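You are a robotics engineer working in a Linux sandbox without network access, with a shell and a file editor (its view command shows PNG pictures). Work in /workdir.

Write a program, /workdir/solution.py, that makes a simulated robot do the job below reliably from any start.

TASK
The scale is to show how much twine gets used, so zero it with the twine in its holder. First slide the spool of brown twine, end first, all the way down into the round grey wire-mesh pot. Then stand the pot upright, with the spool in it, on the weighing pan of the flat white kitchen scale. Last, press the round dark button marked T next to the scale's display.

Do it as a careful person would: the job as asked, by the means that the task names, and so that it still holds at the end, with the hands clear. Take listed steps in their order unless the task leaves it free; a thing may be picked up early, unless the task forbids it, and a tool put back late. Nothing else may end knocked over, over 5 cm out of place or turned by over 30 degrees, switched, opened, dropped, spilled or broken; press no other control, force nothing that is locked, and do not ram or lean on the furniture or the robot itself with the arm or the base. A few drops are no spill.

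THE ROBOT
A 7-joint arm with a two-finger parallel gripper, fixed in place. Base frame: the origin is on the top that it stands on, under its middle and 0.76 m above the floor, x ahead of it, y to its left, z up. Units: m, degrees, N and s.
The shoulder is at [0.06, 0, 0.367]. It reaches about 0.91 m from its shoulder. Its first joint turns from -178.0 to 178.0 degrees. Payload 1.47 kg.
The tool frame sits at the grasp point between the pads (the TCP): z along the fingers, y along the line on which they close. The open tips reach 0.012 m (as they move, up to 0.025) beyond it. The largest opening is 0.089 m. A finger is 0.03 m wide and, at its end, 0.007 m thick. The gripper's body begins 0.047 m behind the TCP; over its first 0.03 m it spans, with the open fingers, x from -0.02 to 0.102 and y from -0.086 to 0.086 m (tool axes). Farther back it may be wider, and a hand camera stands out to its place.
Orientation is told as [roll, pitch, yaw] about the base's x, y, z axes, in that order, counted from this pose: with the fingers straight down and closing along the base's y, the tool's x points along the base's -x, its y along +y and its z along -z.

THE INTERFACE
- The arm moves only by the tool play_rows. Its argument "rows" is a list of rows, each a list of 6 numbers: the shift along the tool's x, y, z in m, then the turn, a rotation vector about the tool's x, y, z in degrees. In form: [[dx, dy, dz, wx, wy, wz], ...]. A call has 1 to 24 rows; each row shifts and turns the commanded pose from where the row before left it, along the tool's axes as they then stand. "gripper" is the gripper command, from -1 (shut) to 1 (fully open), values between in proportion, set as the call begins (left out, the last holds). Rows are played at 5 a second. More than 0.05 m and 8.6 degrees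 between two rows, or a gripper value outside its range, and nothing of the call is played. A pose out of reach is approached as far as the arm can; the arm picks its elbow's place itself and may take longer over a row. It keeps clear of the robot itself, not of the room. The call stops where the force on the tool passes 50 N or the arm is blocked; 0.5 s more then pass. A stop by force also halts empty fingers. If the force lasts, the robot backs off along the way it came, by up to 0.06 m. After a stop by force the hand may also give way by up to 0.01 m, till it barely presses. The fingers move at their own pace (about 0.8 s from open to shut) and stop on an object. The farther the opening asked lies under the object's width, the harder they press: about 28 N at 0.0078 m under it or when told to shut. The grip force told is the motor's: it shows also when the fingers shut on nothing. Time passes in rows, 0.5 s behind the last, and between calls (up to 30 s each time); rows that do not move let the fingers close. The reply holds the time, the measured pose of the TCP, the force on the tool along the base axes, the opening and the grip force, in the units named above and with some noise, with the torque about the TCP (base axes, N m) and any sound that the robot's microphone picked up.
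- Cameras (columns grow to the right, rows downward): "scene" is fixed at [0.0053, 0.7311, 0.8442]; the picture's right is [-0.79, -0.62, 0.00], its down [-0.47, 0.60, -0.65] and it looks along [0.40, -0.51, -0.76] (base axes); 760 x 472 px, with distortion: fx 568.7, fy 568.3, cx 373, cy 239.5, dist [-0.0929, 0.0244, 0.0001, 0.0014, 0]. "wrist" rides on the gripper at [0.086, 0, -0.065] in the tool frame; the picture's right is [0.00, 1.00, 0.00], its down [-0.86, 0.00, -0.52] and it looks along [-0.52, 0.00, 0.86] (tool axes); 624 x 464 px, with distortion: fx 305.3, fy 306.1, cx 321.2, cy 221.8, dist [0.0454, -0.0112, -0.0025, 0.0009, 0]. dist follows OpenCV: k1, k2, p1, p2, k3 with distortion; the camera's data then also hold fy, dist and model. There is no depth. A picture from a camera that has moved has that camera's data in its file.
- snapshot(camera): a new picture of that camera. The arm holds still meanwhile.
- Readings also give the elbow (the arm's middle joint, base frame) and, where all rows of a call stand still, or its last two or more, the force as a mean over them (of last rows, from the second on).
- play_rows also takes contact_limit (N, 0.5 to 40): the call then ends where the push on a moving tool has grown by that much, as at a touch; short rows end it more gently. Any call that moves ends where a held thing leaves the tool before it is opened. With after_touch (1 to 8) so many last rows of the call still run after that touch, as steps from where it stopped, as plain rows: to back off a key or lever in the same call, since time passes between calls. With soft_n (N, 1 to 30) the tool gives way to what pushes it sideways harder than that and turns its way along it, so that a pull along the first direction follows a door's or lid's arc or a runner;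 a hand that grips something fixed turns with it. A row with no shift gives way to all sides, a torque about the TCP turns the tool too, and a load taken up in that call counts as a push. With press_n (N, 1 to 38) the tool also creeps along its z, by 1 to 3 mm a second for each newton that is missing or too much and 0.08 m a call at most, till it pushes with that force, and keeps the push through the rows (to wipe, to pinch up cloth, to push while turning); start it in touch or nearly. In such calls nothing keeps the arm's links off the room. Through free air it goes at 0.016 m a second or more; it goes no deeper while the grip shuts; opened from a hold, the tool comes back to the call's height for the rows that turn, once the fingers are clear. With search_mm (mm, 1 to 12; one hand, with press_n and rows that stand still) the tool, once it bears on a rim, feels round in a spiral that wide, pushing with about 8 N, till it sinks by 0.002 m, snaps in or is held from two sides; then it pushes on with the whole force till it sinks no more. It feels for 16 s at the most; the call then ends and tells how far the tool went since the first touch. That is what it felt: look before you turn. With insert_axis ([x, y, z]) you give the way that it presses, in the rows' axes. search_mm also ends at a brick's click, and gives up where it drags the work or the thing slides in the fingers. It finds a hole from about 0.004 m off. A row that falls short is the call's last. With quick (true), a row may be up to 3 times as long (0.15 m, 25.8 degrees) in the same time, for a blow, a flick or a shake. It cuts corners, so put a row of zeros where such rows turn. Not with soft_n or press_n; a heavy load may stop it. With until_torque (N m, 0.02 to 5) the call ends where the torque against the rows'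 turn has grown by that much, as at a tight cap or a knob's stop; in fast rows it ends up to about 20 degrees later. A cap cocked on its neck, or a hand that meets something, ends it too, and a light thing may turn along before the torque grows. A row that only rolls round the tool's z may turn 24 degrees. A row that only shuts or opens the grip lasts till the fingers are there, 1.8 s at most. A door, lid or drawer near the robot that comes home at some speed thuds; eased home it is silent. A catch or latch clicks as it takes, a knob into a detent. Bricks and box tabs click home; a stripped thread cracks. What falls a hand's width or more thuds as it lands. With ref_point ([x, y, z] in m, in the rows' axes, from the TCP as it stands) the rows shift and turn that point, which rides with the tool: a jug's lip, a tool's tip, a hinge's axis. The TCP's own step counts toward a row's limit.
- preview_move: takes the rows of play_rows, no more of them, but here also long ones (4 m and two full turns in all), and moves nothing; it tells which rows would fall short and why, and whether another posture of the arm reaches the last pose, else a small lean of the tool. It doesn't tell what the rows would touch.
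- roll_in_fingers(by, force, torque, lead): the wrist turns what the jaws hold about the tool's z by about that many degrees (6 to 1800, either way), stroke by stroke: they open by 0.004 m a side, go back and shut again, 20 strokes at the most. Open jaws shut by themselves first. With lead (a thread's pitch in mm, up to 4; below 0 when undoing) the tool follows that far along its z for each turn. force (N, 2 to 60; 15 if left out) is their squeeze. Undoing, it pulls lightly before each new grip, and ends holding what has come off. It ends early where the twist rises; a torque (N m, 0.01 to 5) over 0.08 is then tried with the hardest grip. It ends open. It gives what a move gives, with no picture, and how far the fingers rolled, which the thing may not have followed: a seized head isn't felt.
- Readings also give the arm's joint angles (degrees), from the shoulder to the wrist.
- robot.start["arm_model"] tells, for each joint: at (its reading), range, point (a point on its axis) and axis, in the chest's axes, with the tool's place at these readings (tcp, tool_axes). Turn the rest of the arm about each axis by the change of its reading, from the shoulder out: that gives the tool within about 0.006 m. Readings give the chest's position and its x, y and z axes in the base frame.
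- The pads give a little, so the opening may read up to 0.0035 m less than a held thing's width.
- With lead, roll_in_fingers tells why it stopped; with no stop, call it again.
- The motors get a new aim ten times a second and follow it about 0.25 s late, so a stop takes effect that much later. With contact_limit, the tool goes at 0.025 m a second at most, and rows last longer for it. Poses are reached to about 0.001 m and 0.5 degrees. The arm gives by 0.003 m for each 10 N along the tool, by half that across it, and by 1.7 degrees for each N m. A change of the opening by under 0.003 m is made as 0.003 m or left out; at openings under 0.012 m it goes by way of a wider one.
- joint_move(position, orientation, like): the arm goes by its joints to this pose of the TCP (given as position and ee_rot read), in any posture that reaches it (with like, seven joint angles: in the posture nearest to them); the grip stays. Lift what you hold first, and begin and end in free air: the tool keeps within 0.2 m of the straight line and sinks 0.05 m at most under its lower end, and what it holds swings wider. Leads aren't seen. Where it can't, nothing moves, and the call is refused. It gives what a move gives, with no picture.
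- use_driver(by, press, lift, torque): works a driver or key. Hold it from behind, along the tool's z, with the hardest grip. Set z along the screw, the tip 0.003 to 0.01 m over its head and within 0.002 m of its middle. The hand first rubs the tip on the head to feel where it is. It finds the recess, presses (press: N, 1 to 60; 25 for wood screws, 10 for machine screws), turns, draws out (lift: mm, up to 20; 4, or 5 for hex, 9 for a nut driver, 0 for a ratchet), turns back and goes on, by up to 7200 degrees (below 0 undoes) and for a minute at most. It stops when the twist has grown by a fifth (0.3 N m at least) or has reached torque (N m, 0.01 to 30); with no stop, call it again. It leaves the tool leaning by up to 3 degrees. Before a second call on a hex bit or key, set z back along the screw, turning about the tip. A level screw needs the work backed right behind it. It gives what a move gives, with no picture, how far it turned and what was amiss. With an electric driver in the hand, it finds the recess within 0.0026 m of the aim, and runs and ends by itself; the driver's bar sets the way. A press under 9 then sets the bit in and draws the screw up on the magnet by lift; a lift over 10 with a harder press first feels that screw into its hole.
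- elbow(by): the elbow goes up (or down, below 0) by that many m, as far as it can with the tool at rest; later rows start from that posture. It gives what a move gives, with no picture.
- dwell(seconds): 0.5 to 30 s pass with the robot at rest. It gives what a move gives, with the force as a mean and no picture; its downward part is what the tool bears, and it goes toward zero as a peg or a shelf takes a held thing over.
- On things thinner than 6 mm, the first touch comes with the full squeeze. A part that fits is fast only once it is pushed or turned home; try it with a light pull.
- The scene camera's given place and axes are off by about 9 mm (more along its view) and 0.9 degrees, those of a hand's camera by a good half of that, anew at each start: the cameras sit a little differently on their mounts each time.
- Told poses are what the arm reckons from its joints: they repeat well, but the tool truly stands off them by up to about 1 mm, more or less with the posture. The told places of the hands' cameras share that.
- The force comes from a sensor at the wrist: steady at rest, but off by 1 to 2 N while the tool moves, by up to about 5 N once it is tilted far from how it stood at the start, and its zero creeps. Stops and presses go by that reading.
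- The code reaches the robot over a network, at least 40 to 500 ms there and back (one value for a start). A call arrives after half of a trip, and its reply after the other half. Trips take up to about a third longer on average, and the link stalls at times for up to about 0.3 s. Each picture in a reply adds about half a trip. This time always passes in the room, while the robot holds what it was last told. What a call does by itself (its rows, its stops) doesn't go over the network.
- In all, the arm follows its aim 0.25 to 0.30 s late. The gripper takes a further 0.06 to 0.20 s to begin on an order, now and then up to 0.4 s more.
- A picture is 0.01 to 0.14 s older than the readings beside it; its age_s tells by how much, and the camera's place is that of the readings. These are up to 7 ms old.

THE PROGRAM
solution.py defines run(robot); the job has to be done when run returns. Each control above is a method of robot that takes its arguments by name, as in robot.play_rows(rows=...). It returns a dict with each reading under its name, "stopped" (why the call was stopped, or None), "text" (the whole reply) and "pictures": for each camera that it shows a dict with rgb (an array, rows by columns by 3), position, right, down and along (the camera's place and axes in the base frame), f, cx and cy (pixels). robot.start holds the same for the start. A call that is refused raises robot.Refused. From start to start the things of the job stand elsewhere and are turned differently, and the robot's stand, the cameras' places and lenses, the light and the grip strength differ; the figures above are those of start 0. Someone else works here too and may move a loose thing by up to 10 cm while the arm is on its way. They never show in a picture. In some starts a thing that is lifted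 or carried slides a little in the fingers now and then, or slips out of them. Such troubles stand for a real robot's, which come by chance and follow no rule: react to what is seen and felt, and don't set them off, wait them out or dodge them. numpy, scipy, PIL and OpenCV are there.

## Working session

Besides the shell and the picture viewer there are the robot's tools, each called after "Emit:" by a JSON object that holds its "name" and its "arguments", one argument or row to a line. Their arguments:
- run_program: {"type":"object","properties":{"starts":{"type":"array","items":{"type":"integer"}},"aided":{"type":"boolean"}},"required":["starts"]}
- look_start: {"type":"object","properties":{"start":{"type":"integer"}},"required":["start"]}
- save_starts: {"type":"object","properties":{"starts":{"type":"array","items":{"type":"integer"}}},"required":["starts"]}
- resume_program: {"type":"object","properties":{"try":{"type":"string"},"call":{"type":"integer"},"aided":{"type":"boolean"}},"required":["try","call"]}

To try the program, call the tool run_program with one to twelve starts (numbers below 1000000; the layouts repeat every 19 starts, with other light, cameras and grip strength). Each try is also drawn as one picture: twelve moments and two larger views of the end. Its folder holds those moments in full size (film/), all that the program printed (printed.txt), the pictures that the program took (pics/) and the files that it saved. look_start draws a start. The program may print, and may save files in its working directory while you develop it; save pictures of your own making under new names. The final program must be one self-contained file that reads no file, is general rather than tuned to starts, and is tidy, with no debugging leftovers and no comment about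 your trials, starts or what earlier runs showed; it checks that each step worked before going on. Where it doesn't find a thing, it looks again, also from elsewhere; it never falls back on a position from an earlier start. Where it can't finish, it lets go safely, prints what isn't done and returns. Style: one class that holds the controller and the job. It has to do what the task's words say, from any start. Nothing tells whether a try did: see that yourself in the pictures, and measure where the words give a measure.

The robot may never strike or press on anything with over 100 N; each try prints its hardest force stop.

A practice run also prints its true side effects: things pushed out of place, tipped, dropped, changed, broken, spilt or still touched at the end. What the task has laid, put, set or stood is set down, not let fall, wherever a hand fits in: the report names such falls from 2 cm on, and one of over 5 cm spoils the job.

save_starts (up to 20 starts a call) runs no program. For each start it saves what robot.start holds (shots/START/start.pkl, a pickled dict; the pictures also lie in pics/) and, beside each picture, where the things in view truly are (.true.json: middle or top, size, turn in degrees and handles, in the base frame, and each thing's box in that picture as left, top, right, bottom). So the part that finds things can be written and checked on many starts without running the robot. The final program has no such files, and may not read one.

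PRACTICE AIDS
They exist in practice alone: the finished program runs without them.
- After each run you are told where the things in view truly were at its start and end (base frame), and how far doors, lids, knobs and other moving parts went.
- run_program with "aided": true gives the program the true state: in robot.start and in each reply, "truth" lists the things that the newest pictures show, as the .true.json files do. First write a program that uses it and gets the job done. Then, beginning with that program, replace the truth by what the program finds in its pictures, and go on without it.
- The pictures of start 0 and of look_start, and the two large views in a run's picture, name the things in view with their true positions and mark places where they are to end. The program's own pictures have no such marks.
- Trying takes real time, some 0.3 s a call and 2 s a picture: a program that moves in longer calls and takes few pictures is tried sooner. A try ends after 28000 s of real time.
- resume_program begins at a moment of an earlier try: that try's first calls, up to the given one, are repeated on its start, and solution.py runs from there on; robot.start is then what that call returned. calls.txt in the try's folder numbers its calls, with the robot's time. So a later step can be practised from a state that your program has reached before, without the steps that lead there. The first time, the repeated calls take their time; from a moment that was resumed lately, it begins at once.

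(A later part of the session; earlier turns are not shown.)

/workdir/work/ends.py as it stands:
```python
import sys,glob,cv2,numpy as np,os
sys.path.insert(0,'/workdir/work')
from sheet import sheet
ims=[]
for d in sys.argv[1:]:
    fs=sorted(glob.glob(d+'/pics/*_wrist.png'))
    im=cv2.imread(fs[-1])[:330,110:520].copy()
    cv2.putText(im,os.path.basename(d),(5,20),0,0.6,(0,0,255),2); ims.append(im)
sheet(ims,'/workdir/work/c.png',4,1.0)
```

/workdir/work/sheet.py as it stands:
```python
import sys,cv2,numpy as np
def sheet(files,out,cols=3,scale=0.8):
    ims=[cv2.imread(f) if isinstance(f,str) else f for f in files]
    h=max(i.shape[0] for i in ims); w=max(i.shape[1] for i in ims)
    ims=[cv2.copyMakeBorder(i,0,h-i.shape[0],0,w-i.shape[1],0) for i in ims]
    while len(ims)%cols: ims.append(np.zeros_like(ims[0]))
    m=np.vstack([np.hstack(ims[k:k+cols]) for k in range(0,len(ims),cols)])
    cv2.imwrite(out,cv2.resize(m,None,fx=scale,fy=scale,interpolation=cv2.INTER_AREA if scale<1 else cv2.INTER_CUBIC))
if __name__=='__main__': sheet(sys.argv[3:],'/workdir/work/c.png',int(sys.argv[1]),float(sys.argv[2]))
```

View /workdir/work/c.png

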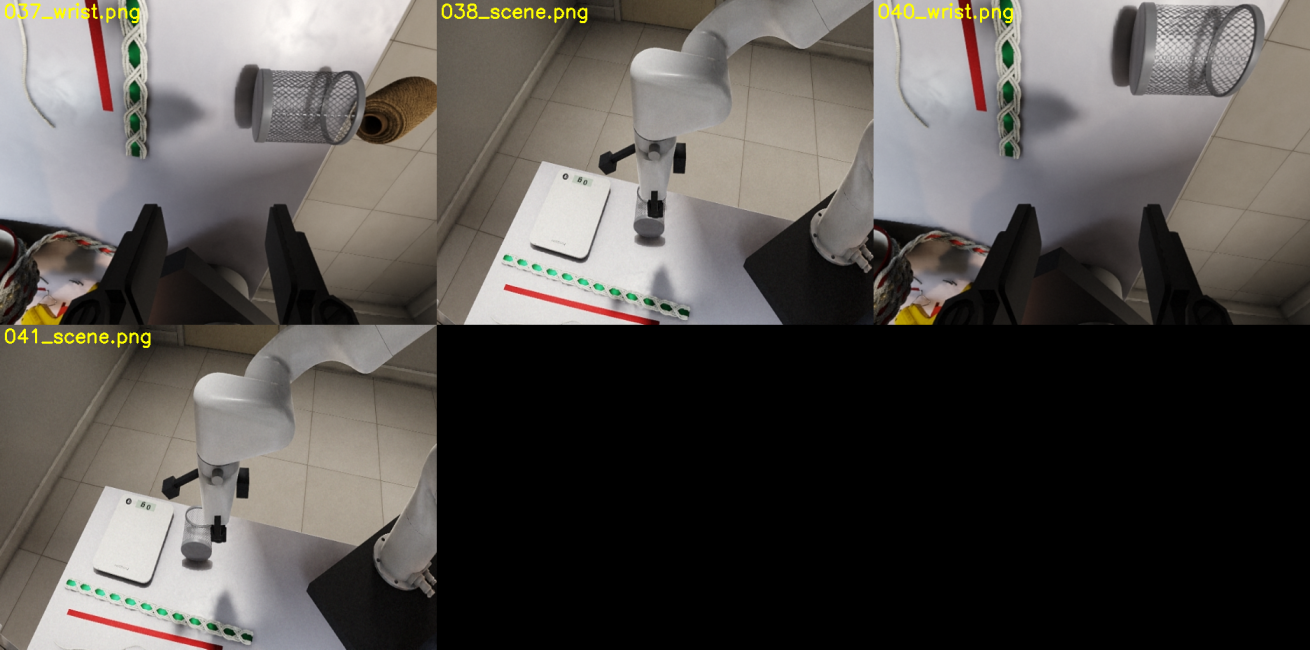

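```bash
cd /workdir; cmp solution.py work/job.py && echo same; wc -l solution.py; ls runs | tail -30; python3 work/ends.py runs/031_*
```

```text
same
1212 solution.py
028_start1008
028_start1009
028_start1010
028_start1011
029_start1000
030_start2000
030_start2001
030_start2002
030_start2003
030_start2004
030_start2005
030_start2006
030_start2007
030_start2008
030_start2009
030_start2010
030_start2011
031_start3000
031_start3001
031_start3002
031_start3003
031_start3004
031_start3005
031_start3006
031_start3007
031_start3008
031_start3009
031_start3010
031_start3011
032_start3007
```

```bash
cd /workdir; sed -n 1,420p solution.py
```

```text
"""Put the spool of twine into the mesh pot, stand the pot on the kitchen scale, press T.

Lengths are in metres and angles in degrees.  A pose is (position, axes) of the tool, with the
tool's axes as columns.  The pot and the spool are each known by a centre and an axis; the scale
by [x, y, yaw], where x and y are those of its button.
"""
from itertools import product
from types import SimpleNamespace as Record

import cv2
import numpy as np
from scipy.ndimage import maximum_filter
from scipy.optimize import least_squares, minimize
from scipy.spatial.transform import Rotation

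UP = np.array([0.0, 0.0, 1.0])

# The things.  Heights along the pot and the spool count from their centres.
RADIUS = {'pot': 0.040, 'spool': 0.0325}
HALF_HEIGHT = {'pot': 0.049, 'spool': 0.056}
POT_FLOOR = 0.004
POT_RING_RADIUS, POT_RING_HALF_WIDTH = 0.0392, 0.0011
POT_RING_HEIGHTS, POT_RING_HALF_HEIGHTS = (0.0465, -0.0430), (0.0032, 0.0032)
SPOOL_CORE_RADIUS, SPOOL_SHOULDER = 0.0145, 0.050
SPOOL_PROUD = POT_FLOOR + 2 * HALF_HEIGHT['spool'] - 2 * HALF_HEIGHT['pot']
PROFILE = {'pot': ((0.040, 0.049),),
           'spool': ((0.0145, 0.056), (0.028, 0.0465), (0.0302, 0.0425), (0.0317, 0.030))}

# The scale's top, from its middle, with x to the right of someone reading the display.
SCALE_HALF, SCALE_TOP, SCALE_CORNER = np.array([0.085, 0.110]), 0.018, 0.020
PAN_AT, PAN_HALF = np.array([0.0, 0.018]), np.array([0.073, 0.070])
DISPLAY_AT, DISPLAY_HALF = np.array([0.0, -0.086]), np.array([0.030, 0.012])
BUTTON_AT, BUTTON_RADIUS, BUTTON_TOP = np.array([0.055, -0.086]), 0.009, 0.021

# The robot.
FINGERS_DOWN = np.diag([-1.0, 1.0, -1.0])
FULL_OPENING = 0.0888
FINGER_HALF_WIDTH = 0.015
TIP_BY_OPENING = ((0.0, 0.030, 0.065, 0.080, 0.089), (0.0245, 0.0243, 0.0205, 0.016, 0.0125))
PAD_POINT = np.array([0.0, 0.0, 0.008])
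CAMERA_AT, CAMERA_ALONG = np.array([0.086, 0.0, -0.065]), np.array([-0.52, 0.0, 0.86])
WRIST_BEHIND, WRIST_ASIDE, WRIST_RANGE = 0.247, 0.076, (0.175, 0.641)
HAND_BALLS = np.array([(0.015, 0, -0.053, 0.006), (-0.015, 0, -0.053, 0.006),
                       (0, 0.033, -0.07, 0.024), (0, -0.033, -0.07, 0.024), (0, 0, -0.07, 0.024),
                       (0, 0, -0.12, 0.05), (0, 0, -0.17, 0.045), (0, 0, -0.23, 0.05),
                       (0.086, 0, -0.067, 0.023), (0.06, 0, -0.10, 0.014), (-0.045, 0, -0.11, 0.025)])
PLATE_AT, PLATE_HALF = np.array([0.0, 0.05, 0.05]), np.array([0.13, 0.17, 0.05])
COLUMNS = ((0.06, 0.0, 0.065), (-0.10, 0.17, 0.035))

TRAVEL_HEIGHT, LOOKOUT_HEIGHT = 0.24, 0.35
SIDE_STEPS = (0.0, 0.11, -0.11)
CARRY_HEIGHT = 0.035
CLEARANCE = 0.024
SPOOL_GRIP_DEPTH = 0.027
POT_GRIP_HEIGHT = 0.029
LYING_GRIP_HEIGHTS = (0.028, 0.008, -0.012)
GOOD_MATCH = {'pot': 0.62, 'spool': 0.74, 'scale': 0.50}


class TwineJob:
    """Sees, plans and moves; raises RuntimeError inside where the job cannot go on."""

    def __init__(self, robot):
        self.robot = robot
        self.readings = robot.start
        self.commanded = self.pose()
        self.shoulder = (np.array(robot.start['chest position'])
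                         + np.array(robot.start['arm_model']['point'][1]) @ robot.start['chest axes'])
        self.mount = np.zeros(6)
        self.known = {}
        self.footings = [np.zeros(3)]
        self.snags = []
        self.bumps = 0
        self.held = None
        self.to_do = ['put the spool into the pot', 'stand the pot on the pan', 'zero the scale']
        self.steps_done = 0

    # ------------------------------------------------------------------ the job

    def run(self):
        try:
            self.work()
            print('Done: the spool is in the pot, the pot is on the pan, and the scale is zeroed.')
        except (RuntimeError, self.robot.Refused) as trouble:
            self.let_go_safely()
            print(f'Stopped, because {trouble}. Not done: {"; ".join(self.to_do[self.steps_done:])}.')

    def work(self):
        """Looks at how things stand and does the first step that is still open, until none is."""
        view = self.digest(self.robot.start['pictures']['scene'])
        for kind in ('pot', 'spool', 'scale'):
            for guess in self.sightings(kind, view)[:1]:
                self.known[kind] = guess
        self.unfold(self.pose()[0])
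        self.calibrate()
        self.locate('scale')
        for _ in range(20):
            view = self.locate('pot')
            if self.lies(self.known['pot']):
                self.steps_done = 0
                self.stand_pot_up(view)
            elif not self.spool_is_seated(view) or self.steps_done < 1:
                self.steps_done = 0
                self.steps_done += self.fill_pot()
            elif not self.pot_is_on_pan() or self.steps_done < 2:
                self.steps_done = 1
                self.steps_done += self.move_pot_to_pan()
            elif self.steps_done < 3:
                self.steps_done += self.zero_scale()
            else:
                return
        raise RuntimeError('it kept going wrong')

    def fill_pot(self):
        """Slides the spool into the pot.  A spool that lies is only stood up, to be gripped anew."""
        if 'spool' not in self.parts('pot'):
            self.locate('spool')
        if not self.pick('spool', None if self.lies(self.known['spool']) else self.seat()):
            return False
        if self.held.direct and self.carry(self.seat(), self.above_rim()) and self.slide_in():
            return True
        return self.set_aside()

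    def slide_in(self):
        """Lines the held spool up with the pot, lowers it as far as the fingers can go, lets go."""
        for _ in range(5):
            view = self.look()
            self.measure_held_spool(view)
            aimed_at = self.known['pot']
            pot = self.find_pot_past_spool(view)
            if pot is None or pot.axis[2] < 0.98:
                return False
            self.known['pot'] = pot
            position, axes = self.pose()
            high = self.upright_pose(self.held, self.at(pot.centre, self.above_rim()), self.spin(position, axes))
            settled = self.apart(pot, aimed_at) < 0.006 and np.linalg.norm(high[0] - position) < 0.012
            if not self.move(high, speed=0.06):
                return False
            if not settled:
                continue
            seated = self.upright_pose(self.held, self.seat(), self.spin(*high))
            touched = self.feel((seated[0] - 0.004 * UP, seated[1]), 3)
            if not self.held:
                return False
            if touched and self.pose()[0][2] - seated[0][2] < 0.02:
                self.release()
                return True
            if not self.move(high, speed=0.06):
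                return False
        return False

    def move_pot_to_pan(self):
        if not self.pick('pot', self.stand_on_pan()):
            return False
        for _ in range(3):
            target = self.stand_on_pan()
            if not (self.held.direct and self.carry(target, target[2] + CLEARANCE)):
                break
            for scale in self.sightings('scale', self.look(), GOOD_MATCH['scale'] - 0.05)[:1]:
                self.known['scale'] = scale
            if np.linalg.norm(self.stand_on_pan() - target) < 0.012:
                return self.set_down(target) or self.set_aside()
        return self.set_aside()

    def stand_pot_up(self, view):
        pot = self.known['pot']
        for spool in self.sightings('spool', view, GOOD_MATCH['spool'])[:1]:
            spool.in_pot = np.linalg.norm(spool.centre - pot.centre) < 0.05
            self.known['spool'] = spool
        if not self.mouth_is_ahead(pot):
            pot.axis = -pot.axis
        if self.pick('pot', None):
            self.set_aside()

    def zero_scale(self):
        for force in (6, 12, 22, 35):
            self.locate('scale')
            if not self.pot_is_on_pan():
                return False
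            clicked = self.press_button(force)
            zero = self.display_shows_zero()
            if zero or (zero is None and clicked):
                return True
        raise RuntimeError('the display did not go to zero')

    def press_button(self, force):
        """Presses straight down with an edge of the shut fingertips; tells if the button gave."""
        button = self.on_scale(self.known['scale'].place, BUTTON_AT, BUTTON_TOP)
        edge = np.array([-FINGER_HALF_WIDTH, 0, self.tip(0)])
        options = []
        for lean, spin in product(range(20, 66, 5), range(-60, 61, 15)):
            axes = self.attitude(button, lean, spin)
            touch = button - axes @ edge
            way = [(touch + 0.012 * UP - back * axes[:, 2] + back * UP, axes) for back in (0.12, 0.05, 0)]
            strain = max(self.strain(pose, 0, ['scale']) for pose in way + [(touch, axes)])
            options.append((strain, way + [(touch - 0.008 * UP, axes)], None))
        way, _ = self.first_in_reach(options)
        if way is None:
            raise RuntimeError('the button is out of reach')
        self.grip(0)
        clicked = False
        if self.travel(way[0]) and self.move(way[1], speed=0.08) and not self.feel(way[2], 4):
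            upward = np.r_[UP @ way[2][1], 0, 0, 0]
            stroke = 0.020 + 0.0008 * force
            self.play([-stroke / 23 * upward] * 23 + [0.012 * upward], contact_limit=force, after_touch=1)
            self.commanded = self.pose()
            clicked = 'click' in self.readings['text']
        self.move(way[1], speed=0.08)
        self.move(way[0])
        self.grip(FULL_OPENING)
        return clicked

    def let_go_safely(self):
        try:
            self.set_aside()
        except (RuntimeError, self.robot.Refused):
            pass
        try:
            position, axes = self.pose()
            if self.held:
                self.feel((self.at(position, 0.03), axes), 3)
            self.release()
        except (RuntimeError, self.robot.Refused):
            print('The hand could not be drawn clear.')

    def seat(self):
        return self.known['pot'].centre + (HALF_HEIGHT['spool'] + POT_FLOOR - HALF_HEIGHT['pot']) * UP

    def above_rim(self):
        return self.known['pot'].centre[2] + HALF_HEIGHT['pot'] + HALF_HEIGHT['spool'] + CLEARANCE

    def stand_on_pan(self):
        return self.on_scale(self.known['scale'].place, PAN_AT, SCALE_TOP + HALF_HEIGHT['pot'])

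    def pot_is_on_pan(self):
        pot = self.known['pot']
        offset = self.from_scale(pot.centre)[:2] - PAN_AT
        return pot.axis[2] > 0.99 and bool(np.all(np.abs(offset) < PAN_HALF - RADIUS['pot'] - 0.005))

    # ------------------------------------------------------------------ picking and placing

    def pick(self, kind, target):
        """Grips a thing so that it can be stood at target, or failing that somewhere handier."""
        thing = self.known[kind]
        way, held = self.plan_pick(kind, [] if target is None else [target])
        direct = way is not None
        if not direct:
            way, held = self.plan_pick(kind, self.free_spots(kind))
        if way is None:
            return self.make_room(kind)
        ready, grasp = way[1:3]
        if not self.travel(way[0]) or self.feel(ready, 4):
            return self.give_up_way(grasp)
        now = self.look_again(kind)
        if now is None or self.apart(now, thing) > 0.008:
            return self.give_up_way(grasp)
        self.known[kind] = now
        shift = now.centre - thing.centre
        ready, grasp = (ready[0] + shift, ready[1]), (grasp[0] + shift, grasp[1])
        if not self.move(ready, speed=0.05):
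            return self.give_up_way(grasp)
        if self.feel(grasp, 3):
            short = self.pose()[0] - grasp[0]
            if not self.lies(thing) or np.linalg.norm(short) > 0.006:
                return self.give_up_way(grasp)
            self.move((grasp[0] + short + 0.002 * UP, grasp[1]), speed=0.02)
            held.centre -= (short + 0.002 * UP) @ grasp[1] * [1, 0, 1]
        if not self.still_there(kind, self.look()):
            return self.give_up_way(grasp)
        width = 2 * RADIUS[kind]
        self.grip(width - 0.013)
        if abs(self.readings['width'] - width) > 0.006 or self.readings['finger_force'] < 5:
            return self.give_up_way(grasp)
        held.kind, held.direct = kind, direct
        self.held = held
        for part in self.parts(kind):
            del self.known[part]
        self.move((grasp[0] + CARRY_HEIGHT * UP, grasp[1]), speed=0.06)
        return self.held is not None

    def make_room(self, kind):
        """Moves the pot away from a spool that it hems in, or the other way round.  Returns False."""
        other = 'pot' if kind == 'spool' else 'spool'
        hemmed = (other in self.known and self.parts('pot') == ['pot']
                  and np.linalg.norm(self.known[kind].centre - self.known[other].centre) < 0.13)
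        if not hemmed or self.plan_pick(other, self.free_spots(other))[0] is None:
            raise RuntimeError(f'the {kind} cannot be gripped where it is')
        return self.pick(other, None) and self.set_aside()

    def give_up_way(self, grasp):
        """Notes a grip that could not be made, so that the next plan differs, and backs off."""
        self.snags.append((grasp[0], grasp[1] @ [0.05, 0, -WRIST_BEHIND]))
        return self.back_off()

    def plan_pick(self, kind, targets):
        """The easiest way to the thing whose grip also serves at one of the targets."""
        thing = self.known[kind]
        options = []
        for held in self.holds(kind) if targets else ():
            ends = [self.plan_place(kind, held, target) for target in targets]
            best = min(range(len(ends)), key=lambda i: ends[i][0] + 0.5 * i)
            (end_strain, end), held.target = ends[best], targets[best]
            if end_strain == np.inf:
                continue
            for way_up in (1, -1) if self.lies(thing) and kind == 'spool' else (1,):
                frame = self.frame(way_up * thing.axis)
                for roll in range(0, 360, 10):
                    axes = frame @ self.turn('z', roll) @ self.turn('y', -held.lean) @ np.diag([1.0, -1.0, -1.0])
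                    if axes[2, 2] > -0.55 or abs(axes[2, 1]) > 0.55:
                        continue
                    grasp = thing.centre - axes @ held.centre
                    ready = self.drawn_back((grasp, axes))[0]
                    way = [(p, axes) for p in (self.at(ready, TRAVEL_HEIGHT), ready, grasp, grasp + 0.06 * UP)]
                    strain = max(self.strain(pose, FULL_OPENING, self.parts(kind)) for pose in way[1:3])
                    strain += sum(4 * self.ramp(np.linalg.norm(axes @ [0.05, 0, -WRIST_BEHIND] - wrist), 0.08, 0)
                                  for place, wrist in self.snags if np.linalg.norm(grasp - place) < 0.03)
                    options.append((strain + end_strain, way + end, held))
        return self.first_in_reach(options)

    def plan_place(self, kind, held, target):
        """Strain and poses, above and down, for the easiest way to stand a held thing at target."""
        into_pot = kind == 'spool' and np.allclose(target, self.seat())
        ignore = self.parts(kind) + ['pot'] * into_pot
        options = []
        for spin in range(-135, 136, 15):
            down = self.upright_pose(held, target, spin)
            above = down[0] + (0.12 if into_pot else CARRY_HEIGHT) * UP, down[1]
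            strain = max(self.strain(pose, FULL_OPENING, ignore) for pose in (above, down, self.drawn_back(down)))
            options.append((strain, [above, down]))
        return min(options, key=lambda option: option[0])

    def holds(self, kind):
        """Ways to have a thing in the tool's frame, the fingers leaning to its axis by various angles.

        A standing spool is taken near its top, as the fingers do not fit between it and the pot's wall.
        """
        thing = self.known[kind]
        for lean in range(-90, 91, 5) if self.lies(thing) else range(-30, 51, 5):
            sine, cosine = np.sin(np.radians(lean)), np.cos(np.radians(lean))
            axis = np.array([sine, 0, -cosine])
            if self.lies(thing):
                heights = LYING_GRIP_HEIGHTS if abs(lean) > 30 else ()
            elif kind == 'pot':
                heights = [POT_GRIP_HEIGHT]
            else:
                depth = SPOOL_GRIP_DEPTH
                if thing.in_pot:
                    depth = min(depth, thing.centre[2] - self.seat()[2] + SPOOL_PROUD - 0.002)
                overhang = (self.tip(2 * RADIUS[kind]) - PAD_POINT[2]) * cosine + FINGER_HALF_WIDTH * abs(sine)
                heights = [HALF_HEIGHT[kind] - depth + overhang]
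            for height in heights:
                held = Record(centre=PAD_POINT - height * axis, axis=axis, lean=lean)
                if np.all(self.gaps_to(kind, held, HAND_BALLS[:, :3]) > HAND_BALLS[:, 3]):
                    yield held

    def upright_pose(self, held, centre, spin):
        axes = self.attitude(centre, np.degrees(np.arctan2(held.axis[0], -held.axis[2])), spin)
        return centre - axes @ held.centre, axes

    def carry(self, target, height):
        """Brings the held thing upright to this height over target, no higher on the way than need be."""
        strain, poses = self.plan_place(self.held.kind, self.held, target)
        if strain == np.inf:
            return False
        end = self.upright_pose(self.held, self.at(target, height), self.spin(*poses[1]))
        way = [self.commanded] + self.path(self.commanded, end, 0.02, around=True)
        least = np.array([self.lowest_clear_height(pose) for pose in way])
        steps = np.abs(np.subtract.outer(range(len(way)), range(len(way))))
        heights = (least - 0.018 * np.maximum(steps - 1, 0)).max(axis=1)
        return self.move(end, speed=0.14, via=[(self.at(p, z), axes) for (p, axes), z in zip(way, heights)])

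    def lowest_clear_height(self, pose):
        """The least height of the tool, over this place, at which hand and held thing touch nothing."""
        position, axes = pose
        kind, angles = self.held.kind, np.arange(12) * np.pi / 6
        ring = RADIUS[kind] * np.c_[np.cos(angles), np.sin(angles)] @ self.frame(self.held.axis)[:, :2].T
        skin = np.vstack([self.held.centre + ring + share * HALF_HEIGHT[kind] * self.held.axis for share in (-1, 0, 1)])
        balls = np.vstack([np.c_[skin, np.full(len(skin), CLEARANCE - 0.001)],
                           self.hand_balls(2 * RADIUS[kind]) + [0, 0, 0, 0.006]])
        centres = self.at(position, 0) + balls[:, :3] @ axes.T
        for height in np.arange(max(balls[:, 3] - centres[:, 2]) + 0.005, 0.3, 0.004):
            if np.all(self.gaps(centres + height * UP) > balls[:, 3]):
                return height
        return 0.3

    def set_down(self, target):
        """Lowers the held thing until it is borne, then lets go."""
        position, axes = self.pose()
        down = self.upright_pose(self.held, target - 0.008 * UP, self.spin(position, axes))
        kind, held = self.held.kind, self.held
        if self.feel((self.at(position, down[0][2]), axes), 3) and self.held:
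            position, axes = self.pose()
            self.release()
            self.known[kind] = self.thing(position + axes @ held.centre, UP)
            return True
        return False

    def set_aside(self):
        """Stands whatever is held on the table.  Returns False, as that completes no step."""
        if self.held:
            for spot in [self.held.target] * (not self.held.direct) + self.free_spots(self.held.kind):
                if self.held and self.carry(spot, spot[2] + CLEARANCE):
                    self.set_down(spot)
        if self.held:
            raise RuntimeError(f'there is no room to set the {self.held.kind} down')
        return False

    def free_spots(self, kind):
        """Roomy places at an easy distance, between places where things have rested on the table."""
        here = self.known[kind].centre if kind in self.known else self.pose()[0]
        spots = np.array([self.at(a + share * (b - a), HALF_HEIGHT[kind]) for i, a in enumerate(self.footings)
                          for b in self.footings[:i] for share in np.linspace(0, 1, 17)])
        room = self.gaps(spots * [1, 1, 0.3], self.parts(kind)) - RADIUS[kind]
        cost = (np.abs(self.distance_out(spots.T) - 0.45) + 1.5 * np.linalg.norm(spots - here, axis=1)
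                + 8 * np.maximum(0.055 - room, 0))
        chosen = []
        for i in np.argsort(cost):
            if room[i] > 0.01 and all(np.linalg.norm(spots[i] - other) > 0.05 for other in chosen):
                chosen.append(spots[i])
        return chosen[:4]
```

View /workdir/work/c.png

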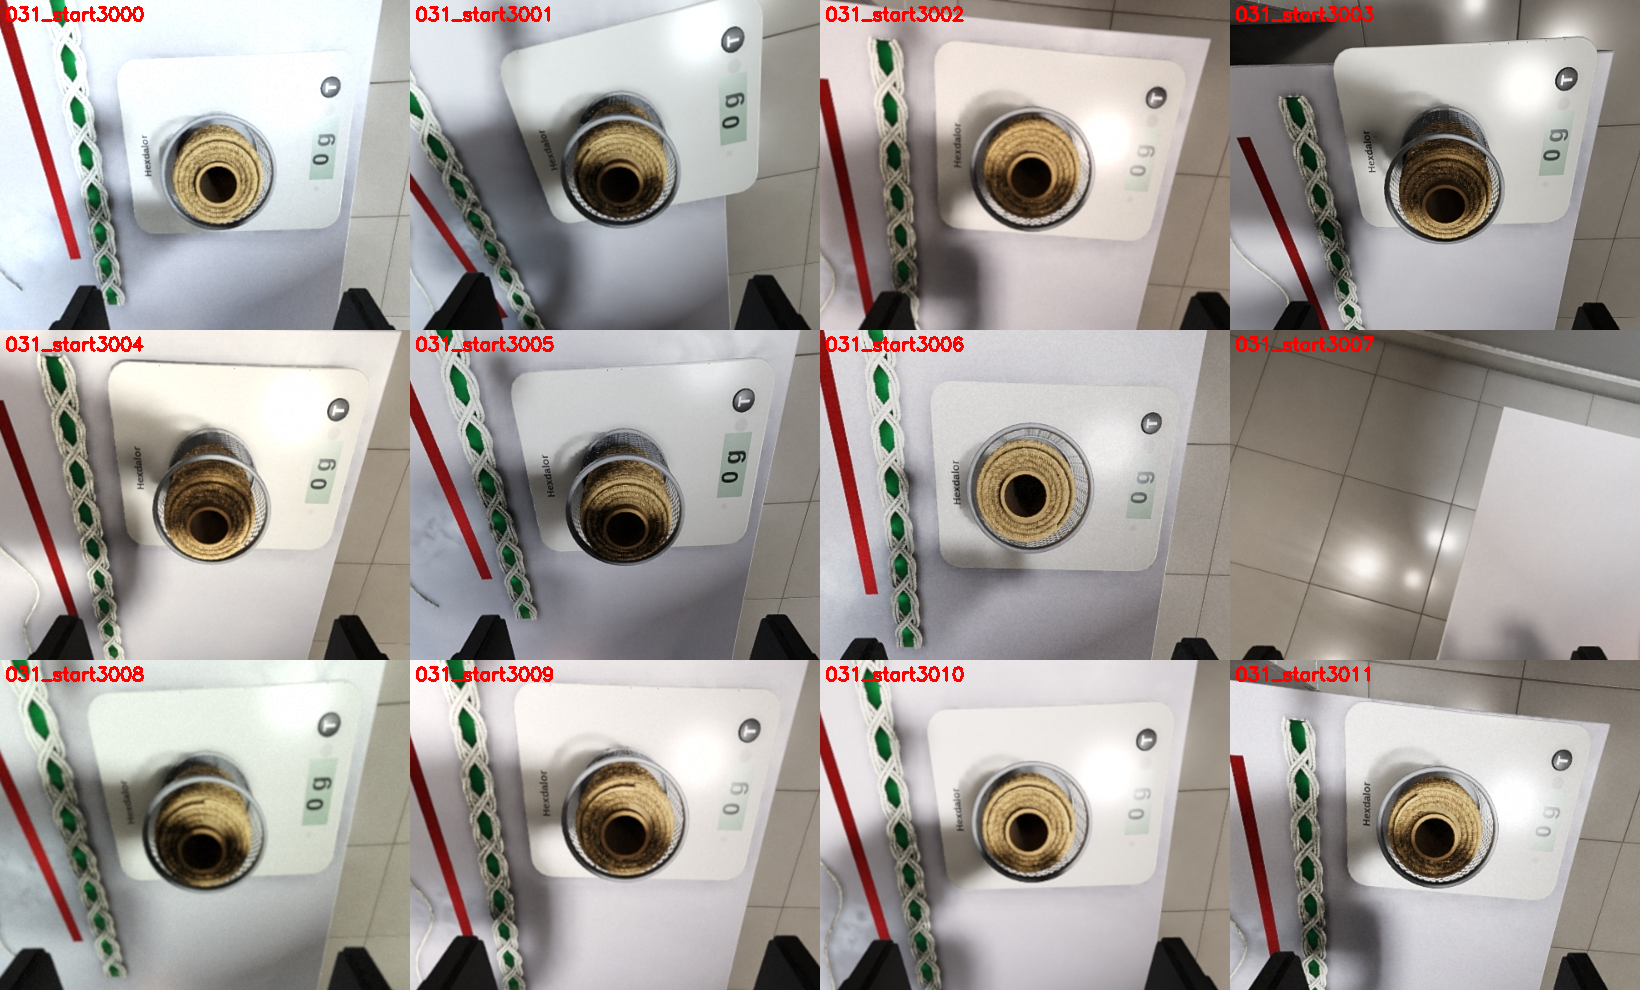

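```bash
cd /workdir; sed -n 420,820p solution.py
```

```text
        return chosen[:4]

    def release(self):
        self.held = None
        self.back_off()

    def back_off(self):
        """Opens and draws the fingers off whatever is between them."""
        self.grip(FULL_OPENING)
        if self.pose()[0][2] < TRAVEL_HEIGHT - 0.02:
            self.move(self.drawn_back(self.pose()), speed=0.06)
        return False

    @staticmethod
    def drawn_back(pose):
        position, axes = pose
        return position - 0.045 * axes[:, 2] + 0.025 * UP, axes

    def parts(self, kind):
        """What goes along when a thing is moved."""
        filled = kind == 'pot' and 'spool' in self.known and self.known['spool'].in_pot
        return ['pot', 'spool'] if filled else [kind]

    # ------------------------------------------------------------------ reach and room

    def strain(self, pose, opening, ignore=()):
        """How awkward a pose is; infinite where it is out of reach or the hand has no room."""
        position, axes = pose
        outward = self.turn('z', self.bearing(position))[:, 0] + 0.5 * UP
        aside = self.unit(outward - (outward @ axes[:, 2]) * axes[:, 2])
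        stretch = np.linalg.norm(position - WRIST_BEHIND * axes[:, 2] - WRIST_ASIDE * aside - self.shoulder)
        spin = self.spin(position, axes)
        if not WRIST_RANGE[0] < stretch < WRIST_RANGE[1] or abs(spin) > 150:
            return np.inf
        balls = self.hand_balls(opening)
        centres = position + balls[:, :3] @ axes.T
        room = (np.minimum(self.gaps(centres, ignore), centres[:, 2] + 0.003) - balls[:, 3]).min()
        if room < 0.004:
            return np.inf
        tilt = np.degrees(np.arccos(np.clip(-axes[2, 2], -1, 1)))
        return ((spin / 70) ** 2 + (tilt / 35) ** 2 + 4 * self.ramp(room, 0.025, 0.004) ** 2
                + 2 * self.ramp(stretch, WRIST_RANGE[1] - 0.025, WRIST_RANGE[1]) ** 2
                + 2 * self.ramp(stretch, WRIST_RANGE[0] + 0.03, WRIST_RANGE[0]) ** 2)

    def hand_balls(self, opening):
        """The hand as balls, [x, y, z, radius] in the tool's frame."""
        tip, half = self.tip(opening), opening / 2
        finger = [(x, half + 0.0035, tip - 0.004, 0.005) for x in (-0.011, 0.011)]
        finger += [(x, half + 0.007, tip - 0.03, 0.009) for x in (-0.008, 0.008)]
        finger += [(0, 0.033 + 0.8 * half, tip - 0.062, 0.017)]
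        return np.vstack([finger, np.array(finger) * [1, -1, 1, 1], HAND_BALLS])

    def gaps(self, points, ignore=()):
        """Distance of each point to the nearest of the robot's stand and the known things."""
        gaps = [self.outside(np.abs(points - PLATE_AT) - PLATE_HALF)]
        gaps += [np.hypot(points[:, 0] - x, points[:, 1] - y) - radius for x, y, radius in COLUMNS]
        gaps += [self.gaps_to(kind, thing, points) for kind, thing in self.known.items() if kind not in ignore]
        return np.min(gaps, axis=0)

    def gaps_to(self, kind, thing, points):
        if kind == 'scale':
            return self.outside(np.abs(self.from_scale(points)) - [*SCALE_HALF, SCALE_TOP])
        along = (points - thing.centre) @ thing.axis
        across = np.linalg.norm(points - thing.centre - along[:, None] * thing.axis, axis=1)
        return self.outside(np.c_[across - RADIUS[kind], np.abs(along) - HALF_HEIGHT[kind]])

    def first_in_reach(self, options):
        """Of (strain, waypoints, extra) options, one with little strain that the arm can follow."""
        options = sorted((option for option in options if option[0] < np.inf), key=lambda option: option[0])
        for rank in np.unique(np.geomspace(1, len(options), 70).round().astype(int)) if options else ():
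            _, way, extra = options[rank - 1]
            poses = [self.commanded]
            for pose in way:
                poses += self.path(poses[-1], pose, 0.2, around=True, turn=45)
            rows = self.rows(poses[1:])
            if len(rows) <= 24 and 'would fall short' not in self.robot.preview_move(rows=rows)['text']:
                return way, extra
        return None, None

    # ------------------------------------------------------------------ moving

    def pose(self):
        axes = Rotation.from_euler('xyz', self.readings['ee_rot'], degrees=True).as_matrix() @ FINGERS_DOWN
        return np.array(self.readings['position'], float), axes

    def attitude(self, point, lean, spin=0):
        """Tool axes with the camera facing away from the shoulder, turned by spin, fingers leaning out."""
        return self.turn('z', self.bearing(point) + spin) @ self.turn('y', -lean) @ np.diag([1.0, -1.0, -1.0])

    def bearing(self, point):
        return np.degrees(np.arctan2(point[1] - self.shoulder[1], point[0] - self.shoulder[0]))

    def distance_out(self, point):
        return np.hypot(point[0] - self.shoulder[0], point[1] - self.shoulder[1])

    def spin(self, position, axes):
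        return (np.degrees(np.arctan2(axes[0, 1], -axes[1, 1])) - self.bearing(position) + 180) % 360 - 180

    def path(self, start, end, step, around=False, turn=6.0):
        """Poses from start to end: straight, or around the robot's own column."""
        swing = self.bearing(end[0]) - self.bearing(start[0])
        heading = swing + self.spin(*end) - self.spin(*start)
        rest = Rotation.from_matrix(start[1].T @ self.turn('z', -heading) @ end[1]).as_rotvec()
        swing *= around
        first, last = start[0] - self.shoulder, self.turn('z', -swing) @ (end[0] - self.shoulder)
        length = np.hypot(np.linalg.norm(last - first),
                          np.radians(swing) * max(self.distance_out(start[0]), self.distance_out(end[0])))
        count = int(max(1, np.ceil(length / step), np.ceil((abs(heading) + np.degrees(np.linalg.norm(rest))) / turn)))
        return [(self.shoulder + self.turn('z', share * swing) @ (first + share * (last - first)),
                 self.turn('z', share * heading) @ start[1] @ Rotation.from_rotvec(share * rest).as_matrix())
                for share in np.arange(1, count + 1) / count]

    def rows(self, poses):
        rows = []
        for (here, axes), (there, next_axes) in zip([self.commanded] + poses, poses):
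            turn = Rotation.from_matrix(axes.T @ next_axes).as_rotvec(degrees=True)
            rows.append([*((there - here) @ axes), *turn])
        return rows

    def play(self, rows, **options):
        """Plays rows; tells whether they all ran.  A thing that has slipped out is given up."""
        rows = [[float(value) for value in row] for row in rows]
        for first in range(0, len(rows), 24):
            self.readings = self.robot.play_rows(rows=rows[first:first + 24], **options)
            lost = self.held and ('left the tool' in self.readings['text']
                                  or self.readings['width'] < 2 * RADIUS[self.held.kind] - 0.009)
            if lost or self.readings['stopped']:
                self.commanded = self.pose()
                if lost:
                    self.note_slip()
                elif not options:
                    self.note_bump()
                return False
        return True

    def note_bump(self):
        self.bumps += 1
        if self.bumps >= 3:
            raise RuntimeError('the arm keeps running into something')

    def note_slip(self):
        position, axes = self.pose()
        kind = self.held.kind
        self.known[kind] = self.thing(self.at(position + axes @ self.held.centre, HALF_HEIGHT[kind]), UP)
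        self.release()
        self.robot.dwell(seconds=1.5)

    def move(self, pose, speed=0.2, around=False, via=()):
        """Goes to a pose through free air; tells whether the tool got there with what it held."""
        for waypoints in ([*via, pose], [pose]):
            poses = [self.commanded]
            for waypoint in waypoints:
                poses += self.path(poses[-1], waypoint, speed / 5, around)
            if not self.play(self.rows(poses[1:])):
                return False
            position, axes = self.pose()
            miss = np.linalg.norm(position - pose[0]), Rotation.from_matrix(axes.T @ pose[1]).magnitude()
            if miss[0] < 0.0016 and miss[1] < np.radians(0.9):
                self.commanded = pose
                return True
            self.commanded = position, axes
            if via and miss[0] > 0.02:
                break
        return miss[0] < 0.004 and miss[1] < np.radians(2)

    def feel(self, pose, force):
        """Creeps straight to a pose; tells whether something stopped the tool on the way."""
        if not self.play(self.rows(self.path(self.commanded, pose, 0.005, turn=1.0)), contact_limit=force):
            return True
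        arrived = np.linalg.norm(self.pose()[0] - pose[0]) < 0.004
        self.commanded = pose if arrived else self.pose()
        return not arrived

    def travel(self, pose):
        """Goes to a pose by way of a height that clears the things on the table."""
        position, axes = self.commanded
        high = self.at(pose[0], max(pose[0][2], TRAVEL_HEIGHT)), pose[1]
        if position[2] < high[0][2] - 0.015:
            self.move((self.at(position, high[0][2]), axes))
        if abs(self.bearing(pose[0]) - self.readings['joint angles'][0]) > 65:
            self.unfold(pose[0])
        arrived = self.move(high, around=True)
        if not arrived and not self.readings['stopped']:
            self.unfold(pose[0])
            arrived = self.move(high, around=True)
        return arrived and (pose[0][2] >= TRAVEL_HEIGHT or self.move(pose))

    def unfold(self, point):
        """Rises and takes the plain posture, elbow up and camera outward, facing a point."""
        position, axes = self.pose()
        self.move((self.at(position, 0.33), axes))
        start, end = np.clip([self.bearing(position), self.bearing(point)], -135, 135)
        for bearing in np.linspace(end, start, int(np.ceil(abs(end - start) / 70 + 0.7)))[::-1]:
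            home = self.at(self.shoulder + 0.40 * self.turn('z', bearing)[:, 0], 0.33)
            orientation = Rotation.from_matrix(self.attitude(home, 0) @ FINGERS_DOWN).as_euler('xyz', degrees=True)
            try:
                self.readings = self.robot.joint_move(position=home.tolist(), orientation=orientation.tolist(),
                                                      like=[float(bearing), 0, 0, 120, 0, 60, 0])
            except self.robot.Refused:
                continue
            self.commanded = self.pose()

    def grip(self, opening):
        if opening < FULL_OPENING or self.readings['width'] < FULL_OPENING - 0.001:
            self.play([[0] * 6] * 3, gripper=2 * opening / FULL_OPENING - 1)

    def hover(self, point, spin=0, aside=0.0, height=TRAVEL_HEIGHT):
        """Goes where the hand's camera has a good view of a point on the table."""
        options = []
        for lean in range(-30, 56, 5):
            axes = self.attitude(point, lean, spin)
            pose = self.at(point - (height - 0.06) * axes[:, 2] + aside * axes[:, 1], height), axes
            options.append((self.strain(pose, FULL_OPENING), pose))
        strain, pose = min(options, key=lambda option: option[0])
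        return strain < np.inf and self.travel(pose)

    # ------------------------------------------------------------------ looking

    def look(self, camera='wrist'):
        shot = self.robot.snapshot(camera=camera)['pictures'][camera]
        return self.digest(shot, self.mount, blur=2.0) if camera == 'wrist' else self.digest(shot)

    def locate(self, kind):
        """Finds a thing and measures it from above; returns the view in which it was measured."""
        for guess, height, aside in self.guesses(kind):
            for _ in range(3):
                self.hover(guess.centre, aside=aside, height=height)
                view = self.look()
                found = self.sightings(kind, view, GOOD_MATCH[kind])
                if not found:
                    break
                thing = min(found, key=lambda one: 0.5 * np.linalg.norm(one.centre - guess.centre) - one.match)
                if height == TRAVEL_HEIGHT and np.linalg.norm((thing.centre - guess.centre)[:2]) < 0.05:
                    self.known[kind] = thing
                    if all(np.linalg.norm(thing.centre - place) > 0.03 for place in self.footings):
                        self.footings.append(thing.centre)
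                    return view
                guess, height = thing, TRAVEL_HEIGHT
        raise RuntimeError(f'the {kind} is nowhere to be seen')

    def guesses(self, kind):
        """Where to look, from how high and how far aside: where it last was, then what the cameras suggest."""
        last = self.known.get(kind)
        for aside in SIDE_STEPS:
            if last:
                yield last, TRAVEL_HEIGHT, aside
                yield last, LOOKOUT_HEIGHT, aside
            for guess in self.sightings(kind, self.look('scene'), GOOD_MATCH[kind] - 0.1)[:3]:
                yield guess, LOOKOUT_HEIGHT, aside
        bearing = self.bearing(last.centre if last else self.pose()[0])
        for angle in sorted(range(-120, 121, 40), key=lambda angle: abs(angle - bearing)):
            point = self.at(self.shoulder + 0.40 * self.turn('z', angle)[:, 0], LOOKOUT_HEIGHT)
            if self.travel((point, self.attitude(point, 38))):
                for view in (self.look(), self.look('scene')):
                    for guess, aside in product(self.sightings(kind, view, GOOD_MATCH[kind] - 0.05)[:1], SIDE_STEPS):
                        yield guess, LOOKOUT_HEIGHT, aside

    def look_again(self, kind):
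        """The thing as seen from here, or None if it is not about where it was."""
        thing = self.known[kind]
        view = self.look()
        if self.lies(thing):
            return thing if self.still_there(kind, view) else None
        if kind == 'pot':
            now = self.fit_pot(view, thing.centre, thing.axis)
        elif thing.in_pot:
            now = self.fit_spool_in_pot(view)
        else:
            now = self.fit_spool(view, thing.centre, thing.axis)
        now.axis = now.axis * np.sign(now.axis @ thing.axis)
        return now if now.match > GOOD_MATCH[kind] - 0.15 else None

    def still_there(self, kind, view):
        thing = self.known[kind]
        if kind == 'pot':
            return self.lies(thing) or self.pot_match(view, thing.centre, thing.axis) > 0.25
        return self.fill(view, kind, thing.centre, thing.axis, band_weight=0) > 0.68

    def calibrate(self):
        """Works out how the hand's camera really sits, from views of the pot from three sides."""
        for _ in range(4):
            self.mount = np.zeros(6)
            views = [self.locate('pot')]
            pot = self.known['pot']
            for spin, aside in ((-75, 0.05), (75, -0.05)):
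                if self.hover(pot.centre, spin, aside) or self.hover(pot.centre, spin / 2):
                    views.append(self.look())
            found = [(view, self.sightings('pot', view, GOOD_MATCH['pot'] - 0.1)) for view in views]
            seen = [(view, (pots[0].ranged - view.origin) @ view.axes) for view, pots in found if pots]

            def misfit(x):
                errors = [x[:3] / [0.005, 0.005, 0.010], x[3:6] / np.radians(0.4)]
                for view, point in seen:
                    expected = (np.array([*x[6:], pot.centre[2]]) - view.origin) @ view.axes
                    error = Rotation.from_rotvec(x[3:6]).apply(point) + x[:3] - expected
                    ray = self.unit(point)
                    errors += [(error - (error @ ray) * ray) / 0.0007, [error @ ray / 0.002]]
                return np.concatenate(errors)

            fit = least_squares(misfit, [0] * 6 + [*pot.centre[:2]])
            if len(seen) == 3 and np.abs(fit.fun).max() < 4:
                self.mount = fit.x[:6]
                pot.centre[:2] = fit.x[6:]
                return
        raise RuntimeError('the views of the pot do not agree')

    def sightings(self, kind, view, least=0.4):
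        """The things of a kind that a picture seems to show, the likeliest first."""
        found = {'pot': self.find_pots, 'spool': self.find_spools, 'scale': self.find_scales}[kind](view)
        return sorted((one for one in found if one.match > least), key=lambda one: -one.match)

    # ------------------------------------------------------------------ outlines

    def outline(self, view, kind, centre, axis):
        angles = np.arange(32) * np.pi / 16
        ring = np.c_[np.cos(angles), np.sin(angles)] @ self.frame(axis)[:, :2].T
        points = [centre + radius * ring + end * height * axis for radius, height in PROFILE[kind] for end in (1, -1)]
        return cv2.convexHull(self.project(view, np.concatenate(points)))[:, 0]

    @staticmethod
    def silhouette(view, outline, margin=0):
        """A soft mask of a convex outline, and the part of the picture that the mask covers."""
        size = np.array(view.shade.shape[::-1])
        low = np.clip(np.floor(outline.min(axis=0)) - margin - 1, 0, size - 1).astype(int)
        high = np.clip(np.ceil(outline.max(axis=0)) + margin + 2, low + 1, size).astype(int)
        mask = np.zeros((high - low)[::-1], np.uint8)
        cv2.fillConvexPoly(mask, np.int32((outline - low) * 16), 255, cv2.LINE_AA, 4)
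        return mask / np.float32(255), np.s_[low[1]:high[1], low[0]:high[0]]

    def cover(self, view, kind, centre, axis):
        """Pixels inside a thing's outline that look like it, less the others; dark ones count as neither."""
        mask, part = self.silhouette(view, self.outline(view, kind, centre, axis))
        return float((mask * (2 * view.like[kind][part] - 1) * view.lit[part]).sum())

    def fill(self, view, kind, centre, axis, band_weight=1):
        """The share inside a thing's outline that looks like it, less that share in a band around it."""
        outline = self.outline(view, kind, centre, axis)
        area = cv2.contourArea(outline)
        margin = int(min(0.15 * np.sqrt(area), 15)) + 1
        mask, part = self.silhouette(view, outline, margin)
        band = cv2.dilate(mask, cv2.getStructuringElement(cv2.MORPH_ELLIPSE, (2 * margin + 1,) * 2)) - mask
        like = view.like[kind][part] * view.lit[part]
        inside = (mask * like).sum() / max((mask * view.lit[part]).sum(), 0.4 * area, 1)
        return float(inside - band_weight * (band * like).sum() / max(band.sum(), 1))

    # ------------------------------------------------------------------ seeing the pot

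    def pot_rings(self, axis, count):
        """Points on the rim and on the foot ring, from the centre, with tangents and outward normals."""
        angles = np.arange(2 * count) * 2 * np.pi / count
        outward = np.c_[np.cos(angles), np.sin(angles)] @ self.frame(axis)[:, :2].T
        points = POT_RING_RADIUS * outward + np.outer(np.repeat(POT_RING_HEIGHTS, count), axis)
        return np.float32(points), np.float32(np.cross(axis, outward)), outward

    def pot_match(self, view, centres, axis, count=60):
        """How much of the pot's two rings shows as edges, leaving out what twine hides."""
        points, tangents, _ = self.pot_rings(axis, count)
        support, free = self.edge_support(view, view.wide_edges, np.float32(centres)[..., None, :] + points, tangents)
        return (support * free).sum(axis=-1) / np.maximum(free.sum(axis=-1), 1.3 * count)

    def find_pots(self, view):
        """Standing pots by their rings; failing that, the known pot under a spool on its rim, or toppled."""
        grid, shown = self.table_grid(view, HALF_HEIGHT['pot'], 0.003)
        if not shown.any():
            return []
        parts = np.array_split(grid[shown], shown.sum() // 4000 + 1)
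        score = np.zeros(shown.shape)
        score[shown] = np.concatenate([self.pot_match(view, part, UP, 20) for part in parts])
        found = [self.fit_pot(view, grid[i].astype(float), UP) for i in self.peaks(score, 4, 9)]
        last = self.known.get('pot')
        if last is None or any(pot.match > GOOD_MATCH['pot'] for pot in found):
            return found
        spool = self.fit_spool_in_pot(view)
        if spool.match > GOOD_MATCH['spool'] and spool.centre[2] > self.seat()[2] + 0.05 and not self.lies(last):
            last.match = spool.match
            return [last]
        return found + self.find_lying_pots(view, last)

    def find_lying_pots(self, view, last):
        """Patches of mesh under the camera and near where the pot last was, other than the bare spool."""
        grid, patches = self.patches(view, view.like['pot'], RADIUS['pot'])
        patches *= self.unit(grid - view.origin)[..., 2] < -0.75
        patches *= np.linalg.norm(grid - last.centre, axis=2) < 0.25
        if 'spool' in self.known and not self.known['spool'].in_pot:
            patches *= np.linalg.norm(grid - self.known['spool'].centre, axis=2) > 0.05
        return [self.fit_lying_pot(view, grid[i].astype(float)) for i in self.peaks(patches - 0.35, 3, 11)]

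    def fit_lying_pot(self, view, centre):
        """Tries the rings all about a patch of mesh, and fits the pose whose outline the patch fills best."""
        centres = centre + 0.003 * np.mgrid[-7:8, -7:8, 0:1].reshape(3, -1).T
        poses = []
        for axis in (self.turn('z', yaw)[:, 0] for yaw in range(0, 180, 6)):
            matches = self.pot_match(view, centres, axis)
            best = centres[np.argmax(matches)]
            poses.append((matches.max() + self.fill(view, 'pot', best, axis), best, axis))
        pot = self.fit_pot(view, *max(poses, key=lambda pose: pose[0])[1:])
        pot.match = 0.5 * pot.match + 0.68 * self.fill(view, 'pot', pot.centre, pot.axis, band_weight=0.5)
        return pot

    def fit_pot(self, view, centre, axis):
        """Fits the rings roughly in any pose, then finely, and rests the pot on what is under it."""
```

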